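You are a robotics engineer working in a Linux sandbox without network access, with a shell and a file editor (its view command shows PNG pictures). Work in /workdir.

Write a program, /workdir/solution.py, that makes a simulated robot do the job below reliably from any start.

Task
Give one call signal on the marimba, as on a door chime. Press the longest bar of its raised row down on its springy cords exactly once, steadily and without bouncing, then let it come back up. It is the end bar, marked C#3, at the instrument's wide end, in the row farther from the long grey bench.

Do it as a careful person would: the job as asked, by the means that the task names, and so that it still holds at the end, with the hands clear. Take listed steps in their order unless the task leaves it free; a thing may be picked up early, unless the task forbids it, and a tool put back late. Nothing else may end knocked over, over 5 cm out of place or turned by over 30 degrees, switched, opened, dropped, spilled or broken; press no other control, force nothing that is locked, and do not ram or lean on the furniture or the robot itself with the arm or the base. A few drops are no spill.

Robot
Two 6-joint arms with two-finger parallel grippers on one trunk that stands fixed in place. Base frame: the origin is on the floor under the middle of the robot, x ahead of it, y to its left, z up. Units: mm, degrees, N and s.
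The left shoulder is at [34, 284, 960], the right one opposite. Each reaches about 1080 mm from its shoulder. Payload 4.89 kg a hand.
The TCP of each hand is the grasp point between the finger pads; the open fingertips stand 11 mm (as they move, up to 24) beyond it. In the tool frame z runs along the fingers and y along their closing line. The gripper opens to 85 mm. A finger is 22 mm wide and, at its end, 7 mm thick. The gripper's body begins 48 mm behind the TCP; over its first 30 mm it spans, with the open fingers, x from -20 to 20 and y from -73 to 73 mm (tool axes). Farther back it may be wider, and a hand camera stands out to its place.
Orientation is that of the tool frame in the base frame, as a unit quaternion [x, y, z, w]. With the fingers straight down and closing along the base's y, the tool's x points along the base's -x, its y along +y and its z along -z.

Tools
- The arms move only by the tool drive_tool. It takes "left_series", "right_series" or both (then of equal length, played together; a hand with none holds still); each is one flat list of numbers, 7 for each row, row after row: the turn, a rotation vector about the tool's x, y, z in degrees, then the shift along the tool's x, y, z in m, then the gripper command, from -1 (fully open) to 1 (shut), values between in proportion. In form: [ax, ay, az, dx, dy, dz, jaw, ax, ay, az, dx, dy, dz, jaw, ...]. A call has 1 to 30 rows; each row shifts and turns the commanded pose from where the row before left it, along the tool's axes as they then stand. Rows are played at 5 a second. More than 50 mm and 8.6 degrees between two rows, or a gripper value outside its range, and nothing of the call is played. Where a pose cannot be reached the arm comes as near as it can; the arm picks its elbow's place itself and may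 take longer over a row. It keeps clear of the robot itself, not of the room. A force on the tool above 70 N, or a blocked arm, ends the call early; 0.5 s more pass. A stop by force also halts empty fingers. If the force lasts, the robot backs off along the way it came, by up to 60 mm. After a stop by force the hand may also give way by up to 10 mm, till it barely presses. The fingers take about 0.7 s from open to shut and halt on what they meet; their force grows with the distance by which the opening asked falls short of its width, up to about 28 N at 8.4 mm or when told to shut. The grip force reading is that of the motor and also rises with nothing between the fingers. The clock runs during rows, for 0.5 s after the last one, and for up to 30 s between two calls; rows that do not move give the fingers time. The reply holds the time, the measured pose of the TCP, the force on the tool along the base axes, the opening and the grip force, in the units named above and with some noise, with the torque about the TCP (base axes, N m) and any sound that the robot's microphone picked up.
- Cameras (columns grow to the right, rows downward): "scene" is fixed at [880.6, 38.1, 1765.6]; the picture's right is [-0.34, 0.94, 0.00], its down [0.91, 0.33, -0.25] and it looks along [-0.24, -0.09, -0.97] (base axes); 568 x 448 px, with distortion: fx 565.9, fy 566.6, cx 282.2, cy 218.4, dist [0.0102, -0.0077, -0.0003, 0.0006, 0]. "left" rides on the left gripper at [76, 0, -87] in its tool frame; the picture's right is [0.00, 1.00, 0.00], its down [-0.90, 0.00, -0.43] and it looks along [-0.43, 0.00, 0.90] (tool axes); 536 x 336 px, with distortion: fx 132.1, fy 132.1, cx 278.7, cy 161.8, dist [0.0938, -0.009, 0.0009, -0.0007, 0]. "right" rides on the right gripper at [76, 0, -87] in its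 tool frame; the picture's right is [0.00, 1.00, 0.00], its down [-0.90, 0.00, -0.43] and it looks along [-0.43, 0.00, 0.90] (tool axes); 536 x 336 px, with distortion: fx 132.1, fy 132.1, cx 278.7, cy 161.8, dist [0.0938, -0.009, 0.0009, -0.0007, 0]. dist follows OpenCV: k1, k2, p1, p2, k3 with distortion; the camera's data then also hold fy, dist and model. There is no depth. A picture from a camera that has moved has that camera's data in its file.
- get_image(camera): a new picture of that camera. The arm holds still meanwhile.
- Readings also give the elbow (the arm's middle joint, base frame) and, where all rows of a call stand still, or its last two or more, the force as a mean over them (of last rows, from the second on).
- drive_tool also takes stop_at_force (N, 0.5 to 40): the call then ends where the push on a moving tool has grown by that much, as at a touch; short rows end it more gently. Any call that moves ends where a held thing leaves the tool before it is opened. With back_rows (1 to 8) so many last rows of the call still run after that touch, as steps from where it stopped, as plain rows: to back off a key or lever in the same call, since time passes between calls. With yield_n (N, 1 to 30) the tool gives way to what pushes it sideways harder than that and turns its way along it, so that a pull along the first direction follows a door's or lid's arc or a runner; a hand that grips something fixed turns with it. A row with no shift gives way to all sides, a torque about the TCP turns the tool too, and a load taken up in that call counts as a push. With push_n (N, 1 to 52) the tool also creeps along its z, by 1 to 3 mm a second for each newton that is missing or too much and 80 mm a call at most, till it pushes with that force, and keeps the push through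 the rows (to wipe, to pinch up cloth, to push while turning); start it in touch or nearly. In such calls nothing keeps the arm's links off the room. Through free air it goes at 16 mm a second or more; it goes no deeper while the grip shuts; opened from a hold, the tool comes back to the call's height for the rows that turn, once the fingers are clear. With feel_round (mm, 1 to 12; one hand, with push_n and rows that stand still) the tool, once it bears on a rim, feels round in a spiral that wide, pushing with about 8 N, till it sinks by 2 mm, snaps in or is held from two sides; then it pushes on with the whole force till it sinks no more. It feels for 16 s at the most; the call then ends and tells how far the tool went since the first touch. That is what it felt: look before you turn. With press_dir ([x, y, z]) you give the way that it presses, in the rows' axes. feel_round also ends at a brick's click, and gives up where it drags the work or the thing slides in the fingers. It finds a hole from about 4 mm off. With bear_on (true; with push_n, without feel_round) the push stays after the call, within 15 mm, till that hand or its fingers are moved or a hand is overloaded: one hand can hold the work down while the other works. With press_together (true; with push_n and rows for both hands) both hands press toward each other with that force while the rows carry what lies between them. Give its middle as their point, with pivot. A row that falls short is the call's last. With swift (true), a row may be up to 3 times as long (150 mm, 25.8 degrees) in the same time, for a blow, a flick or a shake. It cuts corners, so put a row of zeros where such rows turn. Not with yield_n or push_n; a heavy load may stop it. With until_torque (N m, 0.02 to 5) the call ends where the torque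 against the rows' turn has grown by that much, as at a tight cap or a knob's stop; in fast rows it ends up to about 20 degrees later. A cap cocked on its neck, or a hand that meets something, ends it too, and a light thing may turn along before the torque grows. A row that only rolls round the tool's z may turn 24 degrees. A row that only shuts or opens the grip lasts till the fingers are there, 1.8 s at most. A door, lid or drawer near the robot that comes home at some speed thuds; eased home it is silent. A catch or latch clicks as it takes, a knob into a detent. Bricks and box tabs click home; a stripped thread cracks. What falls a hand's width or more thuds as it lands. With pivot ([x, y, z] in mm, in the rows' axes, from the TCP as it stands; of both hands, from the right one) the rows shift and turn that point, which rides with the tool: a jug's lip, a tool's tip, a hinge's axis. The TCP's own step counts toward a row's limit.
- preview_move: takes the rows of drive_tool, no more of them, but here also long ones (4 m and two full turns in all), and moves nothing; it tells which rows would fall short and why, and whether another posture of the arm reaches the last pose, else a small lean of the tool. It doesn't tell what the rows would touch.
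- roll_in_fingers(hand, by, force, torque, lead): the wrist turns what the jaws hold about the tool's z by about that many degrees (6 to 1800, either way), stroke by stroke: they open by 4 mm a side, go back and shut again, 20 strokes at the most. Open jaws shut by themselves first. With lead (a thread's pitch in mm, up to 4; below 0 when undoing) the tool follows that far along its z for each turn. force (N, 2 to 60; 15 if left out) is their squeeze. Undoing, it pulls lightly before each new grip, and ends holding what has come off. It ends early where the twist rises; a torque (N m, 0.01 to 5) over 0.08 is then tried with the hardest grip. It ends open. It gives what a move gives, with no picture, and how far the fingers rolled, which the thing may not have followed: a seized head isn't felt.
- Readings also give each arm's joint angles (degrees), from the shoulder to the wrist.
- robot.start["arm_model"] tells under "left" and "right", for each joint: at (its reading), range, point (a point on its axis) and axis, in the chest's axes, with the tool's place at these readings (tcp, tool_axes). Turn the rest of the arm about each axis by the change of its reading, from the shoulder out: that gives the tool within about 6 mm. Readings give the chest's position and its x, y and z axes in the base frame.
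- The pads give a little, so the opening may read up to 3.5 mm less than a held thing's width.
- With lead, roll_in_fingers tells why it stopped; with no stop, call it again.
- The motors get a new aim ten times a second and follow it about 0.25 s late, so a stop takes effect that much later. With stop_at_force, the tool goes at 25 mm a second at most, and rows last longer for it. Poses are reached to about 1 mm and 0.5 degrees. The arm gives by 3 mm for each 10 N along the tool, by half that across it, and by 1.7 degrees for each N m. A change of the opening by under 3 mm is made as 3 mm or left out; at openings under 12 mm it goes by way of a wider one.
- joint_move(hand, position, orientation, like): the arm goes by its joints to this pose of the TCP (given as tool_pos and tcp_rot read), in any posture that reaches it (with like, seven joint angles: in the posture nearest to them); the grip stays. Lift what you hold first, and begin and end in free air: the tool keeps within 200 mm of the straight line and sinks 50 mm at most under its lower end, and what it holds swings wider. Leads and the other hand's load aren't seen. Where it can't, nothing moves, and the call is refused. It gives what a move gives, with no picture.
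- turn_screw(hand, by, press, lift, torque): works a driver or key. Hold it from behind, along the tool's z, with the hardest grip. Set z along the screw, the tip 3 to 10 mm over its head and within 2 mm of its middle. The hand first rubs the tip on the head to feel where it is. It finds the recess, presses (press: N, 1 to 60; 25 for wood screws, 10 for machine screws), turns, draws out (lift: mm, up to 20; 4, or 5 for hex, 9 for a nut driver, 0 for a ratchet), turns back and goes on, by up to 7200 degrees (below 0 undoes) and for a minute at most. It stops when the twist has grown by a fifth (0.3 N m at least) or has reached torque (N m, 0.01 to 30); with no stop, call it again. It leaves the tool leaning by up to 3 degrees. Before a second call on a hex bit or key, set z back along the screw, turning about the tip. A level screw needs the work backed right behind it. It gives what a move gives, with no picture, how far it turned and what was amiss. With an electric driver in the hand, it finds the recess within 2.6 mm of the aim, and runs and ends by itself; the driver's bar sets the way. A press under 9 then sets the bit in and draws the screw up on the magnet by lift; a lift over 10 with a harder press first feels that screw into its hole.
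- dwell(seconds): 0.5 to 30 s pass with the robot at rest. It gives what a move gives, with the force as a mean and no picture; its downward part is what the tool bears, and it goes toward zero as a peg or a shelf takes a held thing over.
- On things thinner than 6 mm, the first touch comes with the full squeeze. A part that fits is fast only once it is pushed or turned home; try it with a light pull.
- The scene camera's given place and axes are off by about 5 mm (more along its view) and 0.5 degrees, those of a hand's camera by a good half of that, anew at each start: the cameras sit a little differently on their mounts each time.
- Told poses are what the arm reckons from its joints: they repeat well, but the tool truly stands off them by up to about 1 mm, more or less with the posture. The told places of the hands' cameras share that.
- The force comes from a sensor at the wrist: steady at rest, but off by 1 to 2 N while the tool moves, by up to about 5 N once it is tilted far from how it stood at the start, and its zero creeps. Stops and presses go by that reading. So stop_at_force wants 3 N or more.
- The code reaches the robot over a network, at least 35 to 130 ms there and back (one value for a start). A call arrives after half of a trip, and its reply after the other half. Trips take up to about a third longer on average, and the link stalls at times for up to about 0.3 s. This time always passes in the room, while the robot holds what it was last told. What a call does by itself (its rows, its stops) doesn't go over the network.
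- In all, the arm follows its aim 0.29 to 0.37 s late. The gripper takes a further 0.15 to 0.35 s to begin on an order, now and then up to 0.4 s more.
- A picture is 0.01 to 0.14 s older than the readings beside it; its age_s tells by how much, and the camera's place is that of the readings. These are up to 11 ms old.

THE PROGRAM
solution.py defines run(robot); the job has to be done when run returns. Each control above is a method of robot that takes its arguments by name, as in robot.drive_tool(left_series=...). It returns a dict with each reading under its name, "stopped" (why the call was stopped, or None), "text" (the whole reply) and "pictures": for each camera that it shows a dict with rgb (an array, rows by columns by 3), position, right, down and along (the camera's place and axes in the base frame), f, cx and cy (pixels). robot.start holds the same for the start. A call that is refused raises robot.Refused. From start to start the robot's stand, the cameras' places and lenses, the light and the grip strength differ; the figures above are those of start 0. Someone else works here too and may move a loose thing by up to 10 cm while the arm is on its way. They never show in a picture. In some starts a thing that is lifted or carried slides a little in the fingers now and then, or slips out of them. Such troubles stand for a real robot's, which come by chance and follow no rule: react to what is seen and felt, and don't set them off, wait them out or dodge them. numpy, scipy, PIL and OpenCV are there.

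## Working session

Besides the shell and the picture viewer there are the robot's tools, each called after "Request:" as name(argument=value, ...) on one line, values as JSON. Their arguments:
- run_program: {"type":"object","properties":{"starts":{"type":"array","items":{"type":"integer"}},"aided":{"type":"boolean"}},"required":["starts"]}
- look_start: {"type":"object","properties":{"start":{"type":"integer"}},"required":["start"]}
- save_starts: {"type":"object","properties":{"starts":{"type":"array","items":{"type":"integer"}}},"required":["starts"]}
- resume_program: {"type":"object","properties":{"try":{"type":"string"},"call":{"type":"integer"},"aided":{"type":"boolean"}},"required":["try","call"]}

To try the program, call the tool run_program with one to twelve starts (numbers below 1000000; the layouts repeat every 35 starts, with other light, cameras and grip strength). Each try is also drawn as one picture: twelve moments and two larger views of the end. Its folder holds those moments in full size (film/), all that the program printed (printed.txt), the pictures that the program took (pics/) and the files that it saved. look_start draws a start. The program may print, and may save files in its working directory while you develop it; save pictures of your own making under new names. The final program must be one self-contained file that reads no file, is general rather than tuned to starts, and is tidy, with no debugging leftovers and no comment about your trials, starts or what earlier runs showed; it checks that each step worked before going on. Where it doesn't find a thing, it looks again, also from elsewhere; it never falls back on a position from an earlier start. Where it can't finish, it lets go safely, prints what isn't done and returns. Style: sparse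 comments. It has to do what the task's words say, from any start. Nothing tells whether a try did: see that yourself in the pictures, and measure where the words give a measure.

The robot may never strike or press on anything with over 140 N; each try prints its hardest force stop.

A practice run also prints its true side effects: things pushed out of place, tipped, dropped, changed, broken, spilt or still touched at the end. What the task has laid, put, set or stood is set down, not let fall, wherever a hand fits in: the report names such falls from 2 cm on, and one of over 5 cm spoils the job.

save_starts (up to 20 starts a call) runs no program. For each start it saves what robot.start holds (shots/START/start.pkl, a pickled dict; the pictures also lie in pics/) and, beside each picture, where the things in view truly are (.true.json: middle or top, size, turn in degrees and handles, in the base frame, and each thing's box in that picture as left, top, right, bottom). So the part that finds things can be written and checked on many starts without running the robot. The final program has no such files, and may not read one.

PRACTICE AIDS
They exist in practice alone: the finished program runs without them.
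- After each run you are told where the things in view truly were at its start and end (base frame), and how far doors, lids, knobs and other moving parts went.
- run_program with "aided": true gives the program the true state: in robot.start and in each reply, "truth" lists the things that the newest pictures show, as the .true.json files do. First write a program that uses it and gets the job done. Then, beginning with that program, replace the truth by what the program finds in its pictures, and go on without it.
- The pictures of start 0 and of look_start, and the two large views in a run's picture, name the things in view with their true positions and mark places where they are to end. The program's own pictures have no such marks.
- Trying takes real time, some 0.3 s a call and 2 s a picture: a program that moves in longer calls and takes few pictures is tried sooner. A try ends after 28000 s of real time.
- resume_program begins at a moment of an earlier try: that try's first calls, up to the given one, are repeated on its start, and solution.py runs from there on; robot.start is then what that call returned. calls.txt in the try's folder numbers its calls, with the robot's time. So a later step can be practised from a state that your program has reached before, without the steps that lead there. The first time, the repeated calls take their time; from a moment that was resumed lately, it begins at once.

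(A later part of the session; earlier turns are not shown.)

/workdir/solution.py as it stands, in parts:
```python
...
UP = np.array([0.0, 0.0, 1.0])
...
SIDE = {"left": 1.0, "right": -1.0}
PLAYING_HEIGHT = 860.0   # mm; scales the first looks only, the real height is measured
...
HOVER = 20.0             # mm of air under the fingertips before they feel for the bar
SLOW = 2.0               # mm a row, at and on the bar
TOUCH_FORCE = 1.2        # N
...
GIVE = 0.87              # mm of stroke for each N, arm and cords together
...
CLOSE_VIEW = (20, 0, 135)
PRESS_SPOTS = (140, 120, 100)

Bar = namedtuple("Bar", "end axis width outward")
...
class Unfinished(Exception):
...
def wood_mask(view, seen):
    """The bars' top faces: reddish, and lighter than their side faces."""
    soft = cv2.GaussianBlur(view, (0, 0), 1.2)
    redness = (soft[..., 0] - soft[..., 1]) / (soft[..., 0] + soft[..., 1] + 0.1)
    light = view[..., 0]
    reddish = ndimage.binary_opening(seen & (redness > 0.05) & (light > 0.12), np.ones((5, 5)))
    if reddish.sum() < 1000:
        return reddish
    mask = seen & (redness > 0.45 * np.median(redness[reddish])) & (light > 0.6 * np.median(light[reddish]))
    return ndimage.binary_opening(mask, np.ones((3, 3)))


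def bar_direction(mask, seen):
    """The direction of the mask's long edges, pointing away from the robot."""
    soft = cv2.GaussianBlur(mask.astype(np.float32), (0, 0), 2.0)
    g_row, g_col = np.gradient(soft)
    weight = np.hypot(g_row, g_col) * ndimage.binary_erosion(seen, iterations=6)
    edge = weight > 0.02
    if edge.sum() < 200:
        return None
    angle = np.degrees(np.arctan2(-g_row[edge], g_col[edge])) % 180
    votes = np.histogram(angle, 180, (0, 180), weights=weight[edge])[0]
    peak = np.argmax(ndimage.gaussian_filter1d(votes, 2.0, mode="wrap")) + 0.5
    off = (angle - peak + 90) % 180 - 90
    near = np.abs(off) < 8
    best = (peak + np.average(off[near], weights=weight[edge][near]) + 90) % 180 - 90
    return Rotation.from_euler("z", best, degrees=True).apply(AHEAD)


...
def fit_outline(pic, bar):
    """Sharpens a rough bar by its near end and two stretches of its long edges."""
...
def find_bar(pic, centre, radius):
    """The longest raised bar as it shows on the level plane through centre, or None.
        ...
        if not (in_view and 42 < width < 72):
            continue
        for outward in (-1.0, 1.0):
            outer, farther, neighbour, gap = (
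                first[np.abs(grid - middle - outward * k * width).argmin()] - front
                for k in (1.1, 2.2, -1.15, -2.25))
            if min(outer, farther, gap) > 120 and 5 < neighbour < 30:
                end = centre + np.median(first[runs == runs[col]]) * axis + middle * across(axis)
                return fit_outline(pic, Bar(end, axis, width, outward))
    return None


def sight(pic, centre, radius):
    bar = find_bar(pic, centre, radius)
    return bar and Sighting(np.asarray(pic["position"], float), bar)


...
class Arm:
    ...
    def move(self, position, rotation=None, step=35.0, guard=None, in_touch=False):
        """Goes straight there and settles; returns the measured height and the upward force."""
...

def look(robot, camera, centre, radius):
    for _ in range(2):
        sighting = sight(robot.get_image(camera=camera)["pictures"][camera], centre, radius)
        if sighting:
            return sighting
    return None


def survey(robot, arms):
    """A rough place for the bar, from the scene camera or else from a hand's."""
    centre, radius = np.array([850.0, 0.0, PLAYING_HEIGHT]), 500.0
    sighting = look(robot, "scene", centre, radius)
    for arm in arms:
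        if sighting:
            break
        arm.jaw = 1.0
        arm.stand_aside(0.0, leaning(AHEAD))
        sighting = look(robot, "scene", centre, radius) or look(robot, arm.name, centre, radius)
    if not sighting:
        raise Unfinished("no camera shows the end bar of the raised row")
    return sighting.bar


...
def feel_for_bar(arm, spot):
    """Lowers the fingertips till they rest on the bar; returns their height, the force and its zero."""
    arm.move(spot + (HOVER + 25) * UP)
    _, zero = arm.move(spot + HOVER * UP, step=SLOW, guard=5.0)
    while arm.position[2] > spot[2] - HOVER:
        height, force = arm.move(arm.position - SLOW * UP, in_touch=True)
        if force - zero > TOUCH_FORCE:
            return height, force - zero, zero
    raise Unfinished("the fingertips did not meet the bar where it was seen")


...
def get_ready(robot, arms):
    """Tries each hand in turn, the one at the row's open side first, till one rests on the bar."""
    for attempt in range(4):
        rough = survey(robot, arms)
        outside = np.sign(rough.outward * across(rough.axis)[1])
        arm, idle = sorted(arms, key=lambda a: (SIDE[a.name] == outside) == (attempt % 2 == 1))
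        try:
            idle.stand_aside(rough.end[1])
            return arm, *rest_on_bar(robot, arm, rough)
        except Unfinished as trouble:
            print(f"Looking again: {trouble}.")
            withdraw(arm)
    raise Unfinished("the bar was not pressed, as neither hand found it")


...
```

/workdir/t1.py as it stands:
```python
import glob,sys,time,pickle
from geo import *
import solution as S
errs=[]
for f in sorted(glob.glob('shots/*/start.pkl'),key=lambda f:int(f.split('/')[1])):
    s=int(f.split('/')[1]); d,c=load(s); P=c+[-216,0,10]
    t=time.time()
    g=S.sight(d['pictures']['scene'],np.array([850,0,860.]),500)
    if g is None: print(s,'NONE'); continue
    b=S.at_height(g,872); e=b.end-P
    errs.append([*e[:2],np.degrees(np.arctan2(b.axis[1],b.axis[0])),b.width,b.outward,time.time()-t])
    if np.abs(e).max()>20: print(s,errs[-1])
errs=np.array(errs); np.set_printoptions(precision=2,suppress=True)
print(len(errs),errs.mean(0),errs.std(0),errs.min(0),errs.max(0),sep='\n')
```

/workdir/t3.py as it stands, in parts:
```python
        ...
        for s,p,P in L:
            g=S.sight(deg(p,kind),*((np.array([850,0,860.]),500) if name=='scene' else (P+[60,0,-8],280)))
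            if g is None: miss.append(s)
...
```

View /workdir/pics/r.png

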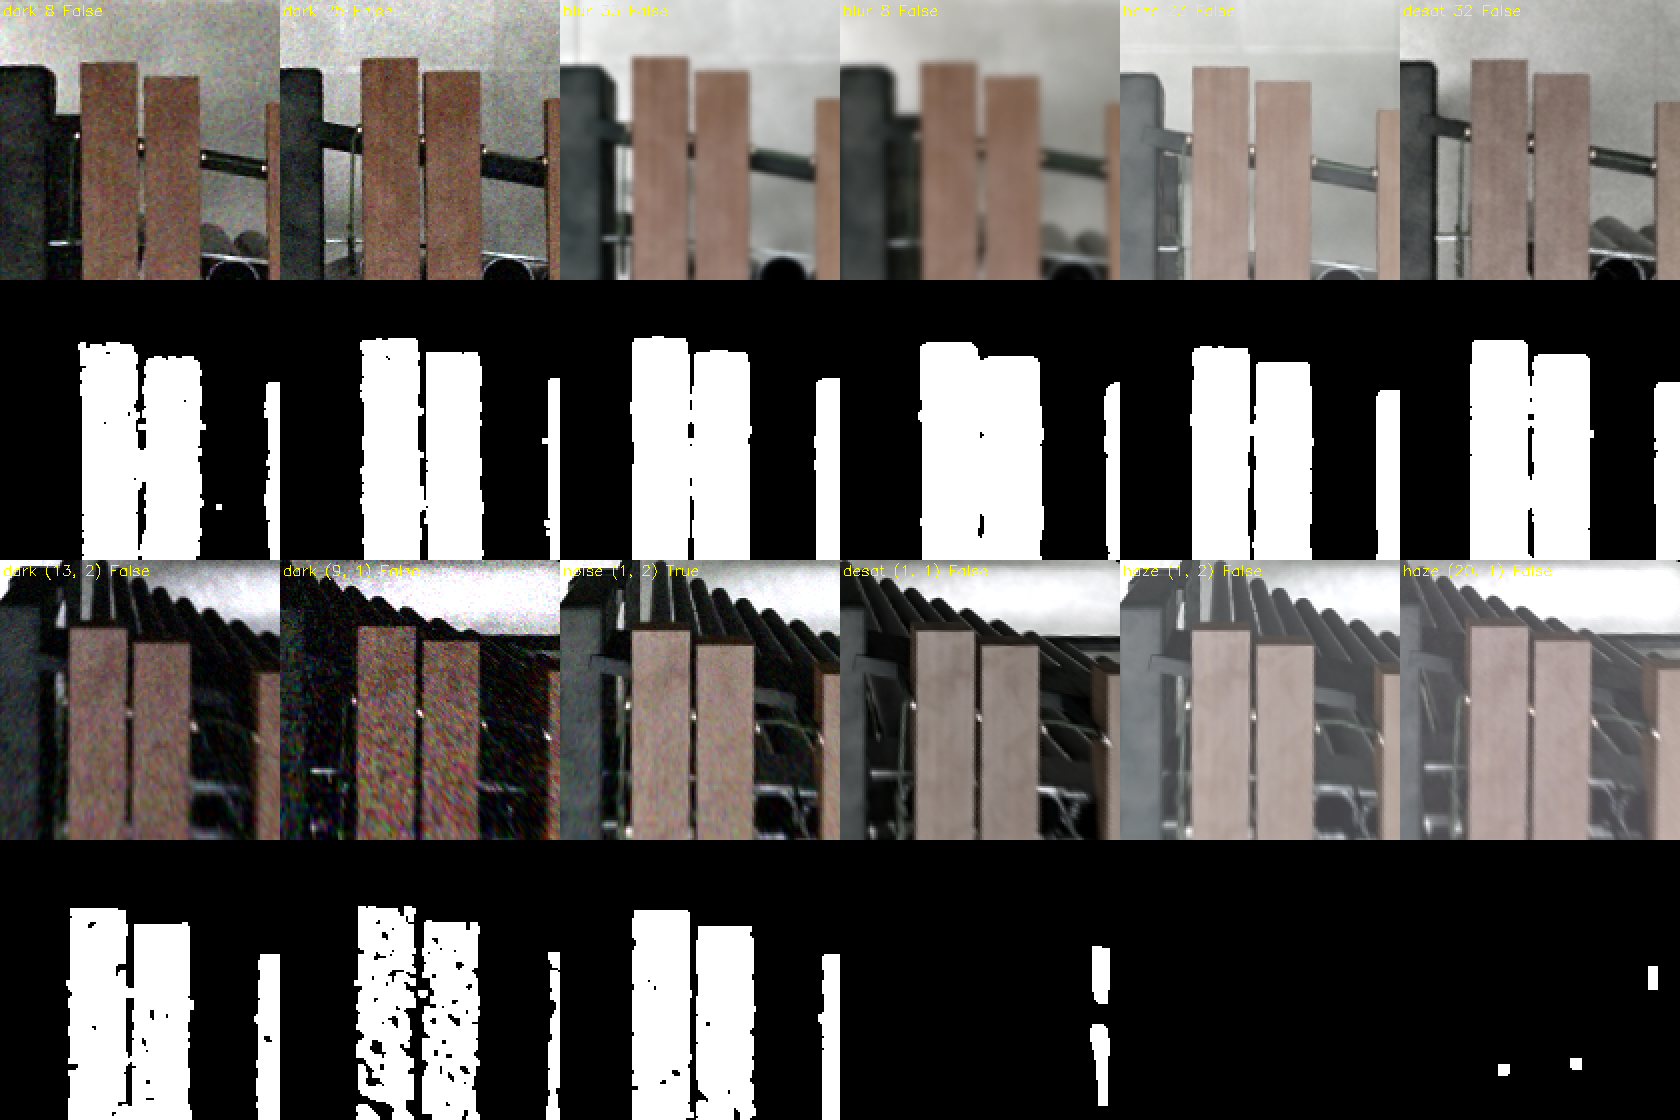

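```bash
cd /workdir; python3 - <<'E'
s=open('solution.py').read()
a=s.index('    soft = cv2.GaussianBlur(view, (0, 0), 1.2)'); b=s.index('def bar_direction')
s=s[:a]+'''    soft = cv2.GaussianBlur(view, (0, 0), 1.8)
    redness = (soft[..., 0] - soft[..., 1]) / (soft[..., 0] + soft[..., 1] + 0.1)
    light = view[..., 0]
    reddish = ndimage.binary_opening(seen & (redness > 0.028) & (light > 0.12), np.ones((5, 5)))
    if reddish.sum() < 1000:
        return reddish
    mask = seen & (redness > 0.4 * np.median(redness[reddish])) & (light > 0.6 * np.median(light[reddish]))
    return cv2.blur(mask.astype(np.float32), (5, 9)) > 0.5


'''+s[b:]
s=s.replace("return fit_outline(pic, Bar(end, axis, width, outward))","return Bar(end, axis, width, outward)")
s=s.replace('''def sight(pic, centre, radius):
    bar = find_bar(pic, centre, radius)
''','''def sight(pic, centre, radius, exact=True):
    bar = find_bar(pic, centre, radius)
    if bar and exact:
        bar = fit_outline(pic, bar)
''')
s=s.replace('''def look(robot, camera, centre, radius):
    for _ in range(2):
        sighting = sight(robot.get_image(camera=camera)["pictures"][camera], centre, radius)''','''def look(robot, camera, centre, radius, exact=True):
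    for _ in range(2):
        sighting = sight(robot.get_image(camera=camera)["pictures"][camera], centre, radius, exact)''')
s=s.replace('''    centre, radius = np.array([850.0, 0.0, PLAYING_HEIGHT]), 500.0
    sighting = look(robot, "scene", centre, radius)
''','''    def scan(camera):
        return look(robot, camera, np.array([850.0, 0.0, PLAYING_HEIGHT]), 500.0, exact=False)

    sighting = scan("scene")
''')
s=s.replace('''look(robot, "scene", centre, radius) or look(robot, arm.name, centre, radius)''','''scan("scene") or scan(arm.name)''')
open('solution.py','w').write(s)
t=open('t3.py').read().replace("(np.array([850,0,860.]),500)","(np.array([850,0,860.]),500,False)")
open('t3.py','w').write(t)
E
python3 t3.py; sed -i 's/,500)/,500,False)/' t1.py; python3 t1.py
```

```text
none scene miss 0 / 55 [] max err [16.3 13.7]
none hand miss 0 / 50 [] max err [7.4 7.1]
dark scene miss 0 / 55 [] max err [18.1 14.5]
dark hand miss 0 / 50 [] max err [7.3 6.8]
bright scene miss 2 / 55 [26, 24] max err [16.3 14.7]
bright hand miss 0 / 50 [] max err [7.4 7.1]
blur scene miss 0 / 55 [] max err [16.3 14.5]
blur hand miss 0 / 50 [] max err [7.5 8. ]
noise scene miss 0 / 55 [] max err [16.3 13.7]
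noise hand miss 0 / 50 [] max err [7.4 7. ]
warm scene miss 0 / 55 [] max err [16.3 13.6]
warm hand miss 0 / 50 [] max err [7.4 7.1]
cold scene miss 0 / 55 [] max err [16.3 14.6]
cold hand miss 0 / 50 [] max err [7.4 7.1]
desat scene miss 0 / 55 [] max err [16.3 14.6]
desat hand miss 0 / 50 [] max err [7.4 7.1]
haze scene miss 0 / 55 [] max err [16.3 13.6]
haze hand miss 1 / 50 [(9, 1)] max err [7.4 7.2]
11 [np.float64(20.175676358924193), np.float64(-3.0882705854775736), np.float64(0.41611209100740615), np.float64(53.469417833456156), -1.0, 0.10450887680053711]
112 [np.float64(20.50352105265017), np.float64(-4.836707178381388), np.float64(-0.02043075563699404), np.float64(53.21739130434783), -1.0, 0.10997152328491211]
55
[ 6.63 -0.78  0.15 53.7  -1.    0.1 ]
[5.43 5.08 0.16 1.15 0.   0.  ]
[ -5.26 -11.93  -0.33  51.31  -1.     0.1 ]
[20.5  13.62  0.42 55.32 -1.    0.13]
```

Request:
save_starts(starts=[200,201,202,203,204,205,206,207,208,209,210,211,212,213,214,215,216,217,218,219])

```text
shots/200: start.pkl, pics/000_scene.true.json, pics/000_right.true.json, pics/000_left.true.json
shots/201: start.pkl, pics/000_scene.true.json, pics/000_right.true.json, pics/000_left.true.json
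shots/202: start.pkl, pics/000_scene.true.json, pics/000_right.true.json, pics/000_left.true.json
shots/203: start.pkl, pics/000_scene.true.json, pics/000_right.true.json, pics/000_left.true.json
shots/204: start.pkl, pics/000_scene.true.json, pics/000_right.true.json, pics/000_left.true.json
shots/205: start.pkl, pics/000_scene.true.json, pics/000_right.true.json, pics/000_left.true.json
shots/206: start.pkl, pics/000_scene.true.json, pics/000_right.true.json, pics/000_left.true.json
shots/207: start.pkl, pics/000_scene.true.json, pics/000_right.true.json, pics/000_left.true.json
shots/208: start.pkl, pics/000_scene.true.json, pics/000_right.true.json, pics/000_left.true.json
shots/209: start.pkl, pics/000_scene.true.json, pics/000_right.true.json, pics/000_left.true.json
shots/210: start.pkl, pics/000_scene.true.json, pics/000_right.true.json, pics/000_left.true.json
shots/211: start.pkl, pics/000_scene.true.json, pics/000_right.true.json, pics/000_left.true.json
shots/212: start.pkl, pics/000_scene.true.json, pics/000_right.true.json, pics/000_left.true.json
shots/213: start.pkl, pics/000_scene.true.json, pics/000_right.true.json, pics/000_left.true.json
shots/214: start.pkl, pics/000_scene.true.json, pics/000_right.true.json, pics/000_left.true.json
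shots/215: start.pkl, pics/000_scene.true.json, pics/000_right.true.json, pics/000_left.true.json
shots/216: start.pkl, pics/000_scene.true.json, pics/000_right.true.json, pics/000_left.true.json
shots/217: start.pkl, pics/000_scene.true.json, pics/000_right.true.json, pics/000_left.true.json
shots/218: start.pkl, pics/000_scene.true.json, pics/000_right.true.json, pics/000_left.true.json
shots/219: start.pkl, pics/000_scene.true.json, pics/000_right.true.json, pics/000_left.true.json
```

```bash
cd /workdir; python3 t1.py | tail -5; cp solution.py main_v2.py; cat > wrap.py <<'E'


_run = run
class Proxy:
    def __init__(self, robot, blind):
        self.r, self.blind = robot, blind
        self.start, self.Refused = robot.start, robot.Refused
        self.log=[]
    def get_image(self, camera):
        r = self.r.get_image(camera=camera)
        if camera in self.blind:
            r['pictures'][camera]['rgb'] = r['pictures'][camera]['rgb']*0
        return r
    def preview_move(self, **k):
        r = self.r.preview_move(**k); print(r['text'][:200]); return r
    def drive_tool(self, **k):
        r = self.r.drive_tool(**k)
        h = 'left' if 'left_series' in k else 'right'
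        self.log.append((h[0], [round(x) for x in r[h+'_tool_pos']], r[h+'_wrist_force'][2], [t['now'] for t in r.get('truth', []) if t['name']=='bass c sharp bar']))
        return r
def run(robot):
    global GIVE
    c=[t for t in robot.start['truth'] if t['name']=='bass c sharp bar'][0]['centre']
    blind = ('scene','right') if c[0]>960 else ('right',) if c[1]<0 else ('scene',)
    if blind==('scene',): GIVE=0.55
    p = Proxy(robot, blind); print(blind)
    _run(p)
    print(' '.join(f"{h}{q}:{f}:{n}" for h,q,f,n in p.log).replace(', ',','))
E
cat main_v2.py wrap.py > solution.py
```

```text
75
[ 6.48 -0.25  0.14 53.62 -1.    0.12]
[5.2  5.11 0.16 1.21 0.   0.  ]
[ -5.26 -11.93  -0.33  49.32  -1.     0.11]
[20.5  13.62  0.44 55.32 -1.    0.14]
```

Request:
run_program(starts=[5,6,7], aided=true)

```text
start 5: the program ran to its end; ended at 72 s after 55 calls; force stops 0; side effects: none; picture: runs/011_start5/film.png
truly, at the start (base frame, mm): bass c sharp bar middle [989.0, 13.0, 862.0], slid to -0.0 (shut 0.0, open 5.0); bass g sharp bar middle [1018.0, 255.0, 862.0], slid to -0.0 (shut 0.0, open 5.0); bass f sharp bar middle [1011.0, 196.0, 862.0], slid to -0.0 (shut 0.0, open 5.0); bass a sharp bar middle [1025.0, 312.0, 862.0], slid to 0.0 (shut 0.0, open 5.0); tenor c sharp bar middle [1040.0, 424.0, 862.0], slid to -0.0 (shut 0.0, open 5.0)
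truly, at the end (base frame, mm): bass c sharp bar middle [989.0, 13.0, 862.0], slid to -0.0 (shut 0.0, open 5.0); bass d sharp bar middle [996.0, 75.0, 862.0], slid to -0.0 (shut 0.0, open 5.0)
truly, parts that move: bass c sharp bar slides from 0 (shut) to 5 (open) mm: -0 at the start, -0 to 5 on the way, -0 at the end; bass g sharp bar slides from 0 (shut) to 5 (open) mm: -0 at the start, -0 to -0 on the way, -0 at the end; bass f sharp bar slides from 0 (shut) to 5 (open) mm: -0 at the start, -0 to -0 on the way, -0 at the end; bass a sharp bar slides from 0 (shut) to 5 (open) mm: 0 at the start, 0 to 0 on the way, 0 at the end; tenor c sharp bar slides from 0 (shut) to 5 (open) mm: -0 at the start, -0 to -0 on the way, -0 at the end; bass d sharp bar slides from 0 (shut) to 5 (open) mm: -0 at the start, -0 to -0 on the way, -0 at the end
('scene', 'right')
Looking again: the right hand's camera did not find the bar.
every row is in reach
every row is in reach
Done: pressed once, by 4.3 mm with 25 N, and the bar is back up.
l[620,300,1063]:-0.6:[-0.0] r[738,-122,1060]:0.5:[-0.0] r[738,9,1060]:0.5:[-0.0] r[678,-82,1099]:-0.2:[-0.0] r[768,-102,1029]:0.2:[-0.0] r[677,38,1100]:0.8:[-0.0] r[620,38,1100]:0.6:[-0.0] l[620,300,1063]:-0.5:[-0.0] r[620,-291,1100]:0.1:[-0.0] l[737,139,1060]:-0.9:[-0.0] l[738,8,1060]:-0.4:[-0.0] l[796,13,1000]:-0.1:[-0.0] l[846,12,965]:0.0:[-0.0] l[916,12,936]:-0.1:[-0.0] l[917,12,911]:-0.1:[-0.0] l[917,12,909]:0.1:[-0.0] l[917,12,906]:-0.2:[-0.0] l[917,12,905]:0.2:[-0.0] l[917,12,903]:0.3:[-0.0] l[917,12,901]:0.1:[-0.0] l[917,12,899]:0.3:[-0.0] l[917,12,897]:0.0:[-0.0] l[917,12,895]:0.2:[-0.0] l[917,12,894]:2.5:[0.5] l[917,12,889]:25.4:[5.0] l[917,12,903]:-0.6:[-0.0] l[917,12,952]:-0.8:[-0.0] l[797,13,1000]:-0.3:[-0.0] l[620,13,1080]:-0.9:[-0.0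]

start 6: the program ran to its end; ended at 61 s after 46 calls; force stops 0; side effects: none; picture: runs/011_start6/film.png
truly, at the start (base frame, mm): bass c sharp bar middle [939.0, -37.0, 862.0], slid to -0.0 (shut 0.0, open 5.0)
truly, at the end (base frame, mm): bass c sharp bar middle [939.0, -37.0, 862.0], slid to -0.0 (shut 0.0, open 5.0); bass d sharp bar middle [946.0, 25.0, 862.0], slid to -0.0 (shut 0.0, open 5.0); microphone wing nut middle [949.0, -595.0, 1116.0], turned to -0.0 degrees (shut 0.0, open 90.0); bass f sharp bar middle [961.0, 146.0, 862.0], slid to -0.0 (shut 0.0, open 5.0)
truly, parts that move: bass c sharp bar slides from 0 (shut) to 5 (open) mm: -0 at the start, -0 to 5 on the way, -0 at the end; bass d sharp bar slides from 0 (shut) to 5 (open) mm: -0 at the start, -0 to -0 on the way, -0 at the end; bass f sharp bar slides from 0 (shut) to 5 (open) mm: -0 at the start, -0 to -0 on the way, -0 at the end; bass g sharp bar slides from 0 (shut) to 5 (open) mm: -0 at the start, -0 to -0 on the way, -0 at the end; microphone wing nut turns from 0 (shut) to 90 (open) degrees: -0 at the start, -0 to -0 on the way, -0 at the end; bass a sharp bar slides from 0 (shut) to 5 (open) mm: 0 at the start, 0 to 0 on the way, 0 at the end; tenor c sharp bar slides from 0 (shut) to 5 (open) mm: -0 at the start, -0 to -0 on the way, -0 at the end
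('right',)
Looking again: the right hand's camera did not find the bar.
every row is in reach
every row is in reach
Done: pressed once, by 4.7 mm with 28 N, and the bar is back up.
l[541,266,1148]:0.2:[-0.0] r[684,-164,1060]:0.4:[-0.0] r[684,-34,1060]:-0.1:[-0.0] r[624,-124,1100]:0.7:[-0.0] r[714,-144,1030]:0.6:[-0.0] r[623,-4,1101]:0.5:[-0.0] r[620,-5,1100]:0.8:[-0.0] r[619,-335,1100]:0.7:[-0.0] l[683,96,1060]:0.0:[-0.0] l[684,-34,1060]:-0.3:[-0.0] l[753,-37,999]:-0.2:[-0.0] l[803,-37,964]:-0.2:[-0.0] l[873,-37,934]:-0.1:[-0.0] l[873,-37,909]:-0.1:[-0.0] l[873,-37,907]:0.0:[-0.0] l[873,-37,905]:-0.1:[-0.0] l[873,-37,903]:0.0:[-0.0] l[873,-37,902]:0.2:[-0.0] l[873,-37,900]:0.4:[-0.0] l[873,-37,898]:0.1:[-0.0] l[873,-37,896]:0.1:[-0.0] l[873,-37,894]:0.7:[0.2] l[873,-37,893]:3.1:[0.7] l[873,-37,889]:27.8:[5.0] l[873,-37,901]:-0.3:[-0.0] l[873,-37,952]:-0.4:[-0.0] l[754,-37,998]:0.0:[-0.0] l[621,-36,1080]:0.0:[-0.0]

start 7: the program ran to its end; ended at 52 s after 37 calls; force stops 0; side effects: none; picture: runs/011_start7/film.png
truly, at the start (base frame, mm): bass c sharp bar middle [939.0, 13.0, 862.0], slid to -0.0 (shut 0.0, open 5.0); bass g sharp bar middle [968.0, 255.0, 862.0], slid to -0.0 (shut 0.0, open 5.0); bass f sharp bar middle [961.0, 196.0, 862.0], slid to -0.0 (shut 0.0, open 5.0); bass a sharp bar middle [975.0, 313.0, 862.0], slid to 0.0 (shut 0.0, open 5.0)
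truly, at the end (base frame, mm): bass c sharp bar middle [939.0, 13.0, 862.0], slid to -0.0 (shut 0.0, open 5.0); bass d sharp bar middle [946.0, 75.0, 862.0], slid to -0.0 (shut 0.0, open 5.0); bass g sharp bar middle [968.0, 255.0, 862.0], slid to -0.0 (shut 0.0, open 5.0); bass a sharp bar middle [975.0, 313.0, 862.0], slid to 0.0 (shut 0.0, open 5.0); bass f sharp bar middle [961.0, 196.0, 862.0], slid to -0.0 (shut 0.0, open 5.0)
truly, parts that move: bass c sharp bar slides from 0 (shut) to 5 (open) mm: -0 at the start, -0 to 5 on the way, -0 at the end; bass g sharp bar slides from 0 (shut) to 5 (open) mm: -0 at the start, -0 to -0 on the way, -0 at the end; bass f sharp bar slides from 0 (shut) to 5 (open) mm: -0 at the start, -0 to -0 on the way, -0 at the end; bass a sharp bar slides from 0 (shut) to 5 (open) mm: 0 at the start, 0 to 0 on the way, 0 at the end; bass d sharp bar slides from 0 (shut) to 5 (open) mm: -0 at the start, -0 to -0 on the way, -0 at the end; tenor c sharp bar slides from 0 (shut) to 5 (open) mm: -0 at the start, -0 to -0 on the way, -0 at the end
('scene',)
every row is in reach
every row is in reach
Done: pressed once, by 3.9 mm with 25 N, and the bar is back up.
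l[620,300,1126]:0.9:[-0.0] r[690,-128,1060]:1.0:[-0.0] r[690,2,1060]:1.0:[-0.0] r[745,14,1005]:0.9:[-0.0] r[794,15,970]:0.9:[-0.0] r[865,14,941]:0.5:[-0.0] r[865,14,916]:1.7:[-0.0] r[865,14,914]:1.2:[-0.0] r[865,14,912]:1.2:[-0.0] r[865,14,910]:0.9:[-0.0] r[865,14,908]:1.0:[-0.0] r[865,14,906]:1.2:[-0.0] r[865,14,904]:0.9:[-0.0] r[865,14,902]:1.0:[-0.0] r[865,14,900]:0.6:[-0.0] r[864,14,898]:1.2:[-0.0] r[865,14,896]:1.0:[-0.0] r[865,14,894]:0.9:[-0.0] r[865,14,894]:3.0:[0.5] r[864,14,893]:5.6:[1.2] r[864,14,889]:19.6:[4.6] r[864,14,889]:26.4:[5.0] r[865,14,900]:0.3:[-0.0] r[865,14,950]:-0.1:[-0.0] r[745,15,1005]:0.2:[-0.0] r[620,15,1080]:1.0:[-0.0]
```

```bash
cd /workdir; cp main_v2.py solution.py; python3 - <<'E'
s=open('solution.py').read()
a=s.index('    arm.move(spot + (HOVER + 25) * UP)\n'); b=s.index('    raise Unfinished("the fingertips did not meet')
s=s[:a]+'''    in_air = [arm.move(spot + (HOVER + 25) * UP)[1],
              arm.move(spot + HOVER * UP, step=SLOW, guard=5.0)[1]]
    while arm.position[2] > spot[2] - HOVER:
        height, reading = arm.move(arm.position - SLOW * UP, in_touch=True)
        zero = np.median(in_air[-5:])
        if reading - zero > TOUCH_FORCE:
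            return height, reading - zero, zero
        in_air.append(reading)
'''+s[b:]
s=s.replace('''PRESS_SPOTS = (140, 120, 100)
''','''PRESS_SPOTS = (140, 120, 100)   # along the bar, between its cords
''')
s=s.replace('''        arm, idle = sorted(arms, key=lambda a: (SIDE[a.name] == outside) == (attempt % 2 == 1))
''','''        arm, idle = sorted(arms, key=lambda a: SIDE[a.name] != outside, reverse=attempt % 2 == 1)
''')
open('solution.py','w').write(s)
E
cat solution.py; cp solution.py main_v3.py; python3 -m pyflakes solution.py 2>/dev/null; awk 'length>110' solution.py
```

```text
"""Press the longest bar of the marimba's raised row once and let it come back up."""
from collections import namedtuple

import cv2
import numpy as np
from scipy import ndimage
from scipy.spatial.transform import Rotation

AHEAD = np.array([1.0, 0.0, 0.0])
UP = np.array([0.0, 0.0, 1.0])
FINGERS_DOWN = Rotation.from_quat([0, 1, 0, 0])
SIDE = {"left": 1.0, "right": -1.0}

PLAYING_HEIGHT = 860.0   # mm; scales the first looks only, the real height is measured
LEAN = 35.0              # degrees; upright fingers do not reach past the near cord
TIP_DROP = 26.0          # mm from the TCP down to the shut, leaning fingertips
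HOVER = 20.0             # mm of air under the fingertips before they feel for the bar
SLOW = 2.0               # mm a row, at and on the bar
TOUCH_FORCE = 1.2        # N
PRESS_FORCE = 27.0       # N; a little more than the cords bear at the bar's lowest
GIVE = 0.87              # mm of stroke for each N, arm and cords together
MIN_TRAVEL = 3.0         # mm

# mm from the bar's near end: along it, toward the hand's own side, up
VIEWPOINTS = ((-40, 130, 200), (-40, 0, 200), (-100, 90, 240), (-10, 110, 170), (-100, -30, 240))
CLOSE_VIEW = (20, 0, 135)
PRESS_SPOTS = (140, 120, 100)   # along the bar, between its cords

Bar = namedtuple("Bar", "end axis width outward")
Sighting = namedtuple("Sighting", "eye bar")


class Unfinished(Exception):
    pass


def unit(v):
    return v / np.linalg.norm(v)


def across(axis):
    return np.cross(UP, axis)


# ---------------------------------------------------------------- seeing

def project(pic, points):
    rel = points - np.asarray(pic["position"])
    depth = rel @ np.asarray(pic["along"])
    x = rel @ np.asarray(pic["right"]) / np.maximum(depth, 1e-3)
    y = rel @ np.asarray(pic["down"]) / np.maximum(depth, 1e-3)
    k1, k2, p1, p2, k3 = pic.get("dist", np.zeros(5))
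    r2 = x * x + y * y
    radial = 1 + r2 * (k1 + r2 * (k2 + r2 * k3))
    u = pic["cx"] + pic["f"] * (x * radial + 2 * p1 * x * y + p2 * (r2 + 2 * x * x))
    v = pic["cy"] + pic.get("fy", pic["f"]) * (y * radial + p1 * (r2 + 2 * y * y) + 2 * p2 * x * y)
    hidden = (depth <= 0) | (r2 > 5)
    return np.where(hidden, -9, u).astype(np.float32), np.where(hidden, -9, v).astype(np.float32)


def top_view(pic, origin, axis, rows, cols):
    """The level plane through origin, rows along axis, with the floor's colour scaled to 1."""
    rgb = np.asarray(pic["rgb"], np.float32)
    grey = rgb.mean(axis=2)
    white = np.median(rgb[grey >= np.percentile(grey, 60)], axis=0)
    u, v = project(pic, origin + rows[:, None, None] * axis + cols[None, :, None] * across(axis))
    seen = (u > 1) & (u < rgb.shape[1] - 2) & (v > 1) & (v < rgb.shape[0] - 2)
    return cv2.remap(rgb / np.maximum(white, 1), u, v, cv2.INTER_LINEAR), seen


def wood_mask(view, seen):
    """The bars' top faces: reddish, and lighter than their side faces."""
    soft = cv2.GaussianBlur(view, (0, 0), 1.8)
    redness = (soft[..., 0] - soft[..., 1]) / (soft[..., 0] + soft[..., 1] + 0.1)
    light = view[..., 0]
    reddish = ndimage.binary_opening(seen & (redness > 0.028) & (light > 0.12), np.ones((5, 5)))
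    if reddish.sum() < 1000:
        return reddish
    mask = seen & (redness > 0.4 * np.median(redness[reddish])) & (light > 0.6 * np.median(light[reddish]))
    return cv2.blur(mask.astype(np.float32), (5, 9)) > 0.5


def bar_direction(mask, seen):
    """The direction of the mask's long edges, pointing away from the robot."""
    soft = cv2.GaussianBlur(mask.astype(np.float32), (0, 0), 2.0)
    g_row, g_col = np.gradient(soft)
    weight = np.hypot(g_row, g_col) * ndimage.binary_erosion(seen, iterations=6)
    edge = weight > 0.02
    if edge.sum() < 200:
        return None
    angle = np.degrees(np.arctan2(-g_row[edge], g_col[edge])) % 180
    votes = np.histogram(angle, 180, (0, 180), weights=weight[edge])[0]
    peak = np.argmax(ndimage.gaussian_filter1d(votes, 2.0, mode="wrap")) + 0.5
    off = (angle - peak + 90) % 180 - 90
    near = np.abs(off) < 8
    best = (peak + np.average(off[near], weights=weight[edge][near]) + 90) % 180 - 90
    return Rotation.from_euler("z", best, degrees=True).apply(AHEAD)


def edge_at(profile, places, guess, sign):
    """Where a colour profile leaves the wood's colour, near the guess; sign points off the wood."""
    outward = (places - guess) * sign
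    wood = np.median(profile[(outward > -16) & (outward < -6)], axis=0)
    window = np.flatnonzero(np.abs(outward) <= 7)[::sign]
    change = np.linalg.norm(profile[window] - wood, axis=1)
    half = 0.5 * change.max()
    i = int(np.argmax(change > half))
    if i == 0 or half < 0.06 * np.linalg.norm(wood):
        return None
    return float(np.interp(half, change[i - 1:i + 1], places[window[i - 1:i + 1]]))


def fit_outline(pic, bar):
    """Sharpens a rough bar by its near end and two stretches of its long edges."""
    rows, cols = np.arange(-20, 150, 0.5), np.arange(-60, 60, 0.5)
    view, seen = top_view(pic, bar.end, bar.axis, rows, cols)
    middles, widths, stations = [], [], (40.0, 120.0)
    for station in stations:
        band = (np.abs(rows - station) < 25) & seen[:, np.abs(cols) < bar.width / 2 + 5].all(axis=1)
        if band.sum() < 20:
            return None
        profile = np.median(view[band], axis=0)
        edges = [edge_at(profile, cols, s * bar.width / 2, s) for s in (-1, 1)]
        if None in edges:
            return None
        middles.append(np.mean(edges))
        widths.append(edges[1] - edges[0])
    start = edge_at(np.median(view[:, np.abs(cols) < 0.3 * bar.width], axis=1), rows, 0.0, -1)
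    if start is None or abs(widths[0] - widths[1]) > 5:
        return None
    slope, offset = np.polyfit(stations, middles, 1)
    side = across(bar.axis)
    return Bar(bar.end + start * bar.axis + offset * side, unit(bar.axis + slope * side),
               float(np.mean(widths)), bar.outward)


def find_bar(pic, centre, radius):
    """The longest raised bar as it shows on the level plane through centre, or None.

    It sticks out farthest toward the robot, with nothing on its outer side
    and one slightly shorter bar, then a gap, on its inner side."""
    step = 2.0
    grid = np.arange(-radius, radius, step)
    view, seen = top_view(pic, centre, AHEAD, grid, grid)
    axis = bar_direction(wood_mask(view, seen), seen)
    if axis is None:
        return None
    view, seen = top_view(pic, centre, axis, grid, grid)
    mask = ndimage.binary_opening(wood_mask(view, seen), np.ones((25, 9)))
    first = np.where(mask.any(axis=0), grid[mask.argmax(axis=0)], np.inf)
    for col in np.argsort(first)[:200:5]:
        front = first[col]
        if not np.isfinite(front):
            break
        runs = ndimage.label(np.abs(first - front) < 7)[0]
        run = grid[runs == runs[col]]
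        middle, width = run.mean(), len(run) * step
        in_view = seen[np.abs(grid - front + 8).argmin(), np.abs(grid - middle) < 1.3 * width].all()
        if not (in_view and 42 < width < 72):
            continue
        for outward in (-1.0, 1.0):
            outer, farther, neighbour, gap = (
                first[np.abs(grid - middle - outward * k * width).argmin()] - front
                for k in (1.1, 2.2, -1.15, -2.25))
            if min(outer, farther, gap) > 120 and 5 < neighbour < 30:
                end = centre + np.median(first[runs == runs[col]]) * axis + middle * across(axis)
                return Bar(end, axis, width, outward)
    return None


def sight(pic, centre, radius, exact=True):
    bar = find_bar(pic, centre, radius)
    if bar and exact:
        bar = fit_outline(pic, bar)
    return bar and Sighting(np.asarray(pic["position"], float), bar)


def at_height(sighting, height):
    eye, bar = sighting
    scale = (height - eye[2]) / (bar.end[2] - eye[2])
    return bar._replace(end=eye + scale * (bar.end - eye), width=scale * bar.width)


def triangulate(a, b):
    """The bar at the height where two sightings agree best, and how far they then differ."""
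    heights = np.arange(PLAYING_HEIGHT - 200, PLAYING_HEIGHT + 130, 0.25)
    misses = [np.linalg.norm(at_height(a, h).end - at_height(b, h).end) for h in heights]
    return at_height(b, heights[np.argmin(misses)]), min(misses)


# ---------------------------------------------------------------- moving

class Arm:
    def __init__(self, robot, name):
        self.robot, self.name = robot, name
        self.jaw = -1.0
        self.take_pose(robot.start)

    def take_pose(self, reply):
        self.position = np.array(reply[f"{self.name}_tool_pos"], float)
        self.rotation = Rotation.from_quat(reply[f"{self.name}_tcp_rot"])

    def rows(self, position, rotation, step):
        turn = (self.rotation.inv() * rotation).as_rotvec(degrees=True)
        shift = position - self.position
        n = int(max(1, np.ceil(np.linalg.norm(shift) / step - 1e-6), np.ceil(np.linalg.norm(turn) / 6)))
        rows = []
        for i in range(n):
            axes = self.rotation * Rotation.from_rotvec(turn * i / n, degrees=True)
            rows.append([*(turn / n), *axes.inv().apply(shift / n / 1000), self.jaw])
        return rows

    def series(self, rows):
        return {f"{self.name}_series": [float(x) for row in rows for x in row]}

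    def reaches(self, position, rotation):
        preview = self.robot.preview_move(**self.series(self.rows(position, rotation, 500.0)))
        return "fall short" not in preview["text"]

    def move(self, position, rotation=None, step=35.0, guard=None, in_touch=False):
        """Goes straight there and settles; returns the measured height and the upward force."""
        rotation = self.rotation if rotation is None else rotation
        rows = self.rows(position, rotation, step) + [[0] * 6 + [self.jaw]] * 3
        options = {"stop_at_force": guard} if guard else {}
        for i in range(0, len(rows), 30):
            reply = self.robot.drive_tool(**self.series(rows[i:i + 30]), **options)
            if reply["stopped"]:
                self.take_pose(reply)
                raise Unfinished(f"the {self.name} hand was stopped: {reply['stopped']}")
        reached = np.array(reply[f"{self.name}_tool_pos"], float)
        if not in_touch and np.linalg.norm(reached - position) > 8:
            self.take_pose(reply)
            raise Unfinished(f"the {self.name} hand fell short of {np.round(position)}")
        self.position, self.rotation = position, rotation
        force = reply.get(f"{self.name}_mean force") or reply[f"{self.name}_wrist_force"]
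        return reached[2], force[2]

    def point_at(self, bar, offset):
        """The leaning pose at an offset from the bar's near end."""
        along, aside, up = offset
        position = bar.end + along * bar.axis + aside * SIDE[self.name] * across(bar.axis) + up * UP
        return position, leaning(bar.axis)

    def stand_aside(self, middle_y, rotation=None):
        x, y, z = self.position
        side = SIDE[self.name]
        if rotation is not None or (y - middle_y) * side < 280:
            y = side * max(side * y, side * middle_y + 300)
            self.move(np.array([min(x, 620.0), y, max(z, PLAYING_HEIGHT + 200)]), rotation)


def leaning(axis):
    heading = np.degrees(np.arctan2(axis[1], axis[0]))
    return Rotation.from_euler("yz", [-LEAN, heading], degrees=True) * FINGERS_DOWN


# ---------------------------------------------------------------- the job

def look(robot, camera, centre, radius, exact=True):
    for _ in range(2):
        sighting = sight(robot.get_image(camera=camera)["pictures"][camera], centre, radius, exact)
        if sighting:
            return sighting
    return None


def survey(robot, arms):
    """A rough place for the bar, from the scene camera or else from a hand's."""
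    def scan(camera):
        return look(robot, camera, np.array([850.0, 0.0, PLAYING_HEIGHT]), 500.0, exact=False)

    sighting = scan("scene")
    for arm in arms:
        if sighting:
            break
        arm.jaw = 1.0
        arm.stand_aside(0.0, leaning(AHEAD))
        sighting = scan("scene") or scan(arm.name)
    if not sighting:
        raise Unfinished("no camera shows the end bar of the raised row")
    return sighting.bar


def measure(robot, arm, rough):
    """The bar's true place, from two agreeing views of the hand's camera."""
    sightings = []
    for offset in VIEWPOINTS:
        arm.move(*arm.point_at(rough, offset))
        new = look(robot, arm.name, rough.end + 60 * rough.axis, 280.0)
        if not new:
            continue
        for old in reversed(sightings):
            if abs((new.eye - old.eye) @ across(rough.axis)) > 80:
                bar, miss = triangulate(old, new)
                if miss < 5:
                    return bar
        sightings.append(new)
    raise Unfinished(f"the {arm.name} hand's camera did not find the bar")


def feel_for_bar(arm, spot):
    """Lowers the fingertips till they rest on the bar; returns their height, the force and its zero."""
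    in_air = [arm.move(spot + (HOVER + 25) * UP)[1],
              arm.move(spot + HOVER * UP, step=SLOW, guard=5.0)[1]]
    while arm.position[2] > spot[2] - HOVER:
        height, reading = arm.move(arm.position - SLOW * UP, in_touch=True)
        zero = np.median(in_air[-5:])
        if reading - zero > TOUCH_FORCE:
            return height, reading - zero, zero
        in_air.append(reading)
    raise Unfinished("the fingertips did not meet the bar where it was seen")


def rest_on_bar(robot, arm, rough):
    """Finds the bar and rests the fingertips on it; returns a close sighting of it and the touch."""
    arm.jaw = 1.0
    bar = measure(robot, arm, rough)
    arm.move(*arm.point_at(bar, CLOSE_VIEW))
    close = look(robot, arm.name, bar.end, 200.0)
    if not close or np.linalg.norm(close.bar.end - bar.end) > 8:
        raise Unfinished("a closer look did not confirm the bar")
    for along in PRESS_SPOTS:
        spot, rotation = arm.point_at(close.bar, (along, 0, TIP_DROP))
        if all(arm.reaches(spot + up * UP, rotation) for up in (HOVER + 25, -HOVER - 25)):
            arm.move(arm.point_at(close.bar, (along / 2, 0, 100))[0], rotation)
            return close.bar, feel_for_bar(arm, spot)
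    raise Unfinished(f"the {arm.name} hand does not reach the bar")


def press(arm, touch_height, force, zero):
    """One stroke down, only ever deeper, then slowly up again."""
    clear = arm.position + 10 * UP
    for _ in range(3):
        stroke = (PRESS_FORCE - force) * GIVE
        height, reading = arm.move(arm.position - stroke * UP, step=SLOW, guard=40.0, in_touch=True)
        force = reading - zero
        if force > PRESS_FORCE - 4:
            break
    _, reading = arm.move(clear, step=SLOW)
    if force <= PRESS_FORCE - 4 or touch_height - height < MIN_TRAVEL:
        raise Unfinished(f"the bar sank by only {touch_height - height:.1f} mm under {force:.0f} N")
    if reading - zero > 3:
        raise Unfinished("the fingertips did not come free of the bar")
    return touch_height - height, force


def check_risen(robot, arm, bar):
    """Seen from the same place as before, a bar that stayed down would show shifted."""
    arm.move(arm.position + 50 * UP)
    arm.move(*arm.point_at(bar, CLOSE_VIEW))
    after = look(robot, arm.name, bar.end, 200.0)
    if not after or np.linalg.norm(after.bar.end - bar.end) > 1.8:
        raise Unfinished("the bar was pressed but was not seen back at rest")


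def withdraw(arm):
    """Straight up, slowly while the fingertips may still bear on something, then back."""
    try:
        if arm.position[2] < PLAYING_HEIGHT + 100:
            arm.move(arm.position + 35 * UP, step=SLOW, in_touch=True)
            arm.move(arm.position + 40 * UP)
        x, y, z = arm.position
        arm.move(np.array([min(x, 620.0), y, max(z, PLAYING_HEIGHT + 220)]))
    except (Unfinished, arm.robot.Refused) as trouble:
        print(f"While withdrawing: {trouble}.")


def get_ready(robot, arms):
    """Tries each hand in turn, the one at the row's open side first, till one rests on the bar."""
    for attempt in range(4):
        rough = survey(robot, arms)
        outside = np.sign(rough.outward * across(rough.axis)[1])
        arm, idle = sorted(arms, key=lambda a: SIDE[a.name] != outside, reverse=attempt % 2 == 1)
        try:
            idle.stand_aside(rough.end[1])
            return arm, *rest_on_bar(robot, arm, rough)
        except Unfinished as trouble:
            print(f"Looking again: {trouble}.")
            withdraw(arm)
    raise Unfinished("the bar was not pressed, as neither hand found it")


def run(robot):
    arms = [Arm(robot, name) for name in SIDE]
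    used = arms
    try:
        arm, bar, touch = get_ready(robot, arms)
        used = [arm]
        travel, force = press(arm, *touch)
        check_risen(robot, arm, bar)
        print(f"Done: pressed once, by {travel:.1f} mm with {force:.0f} N, and the bar is back up.")
    except (Unfinished, robot.Refused) as trouble:
        print(f"Not done: {trouble}.")
    for arm in used:
        withdraw(arm)
```

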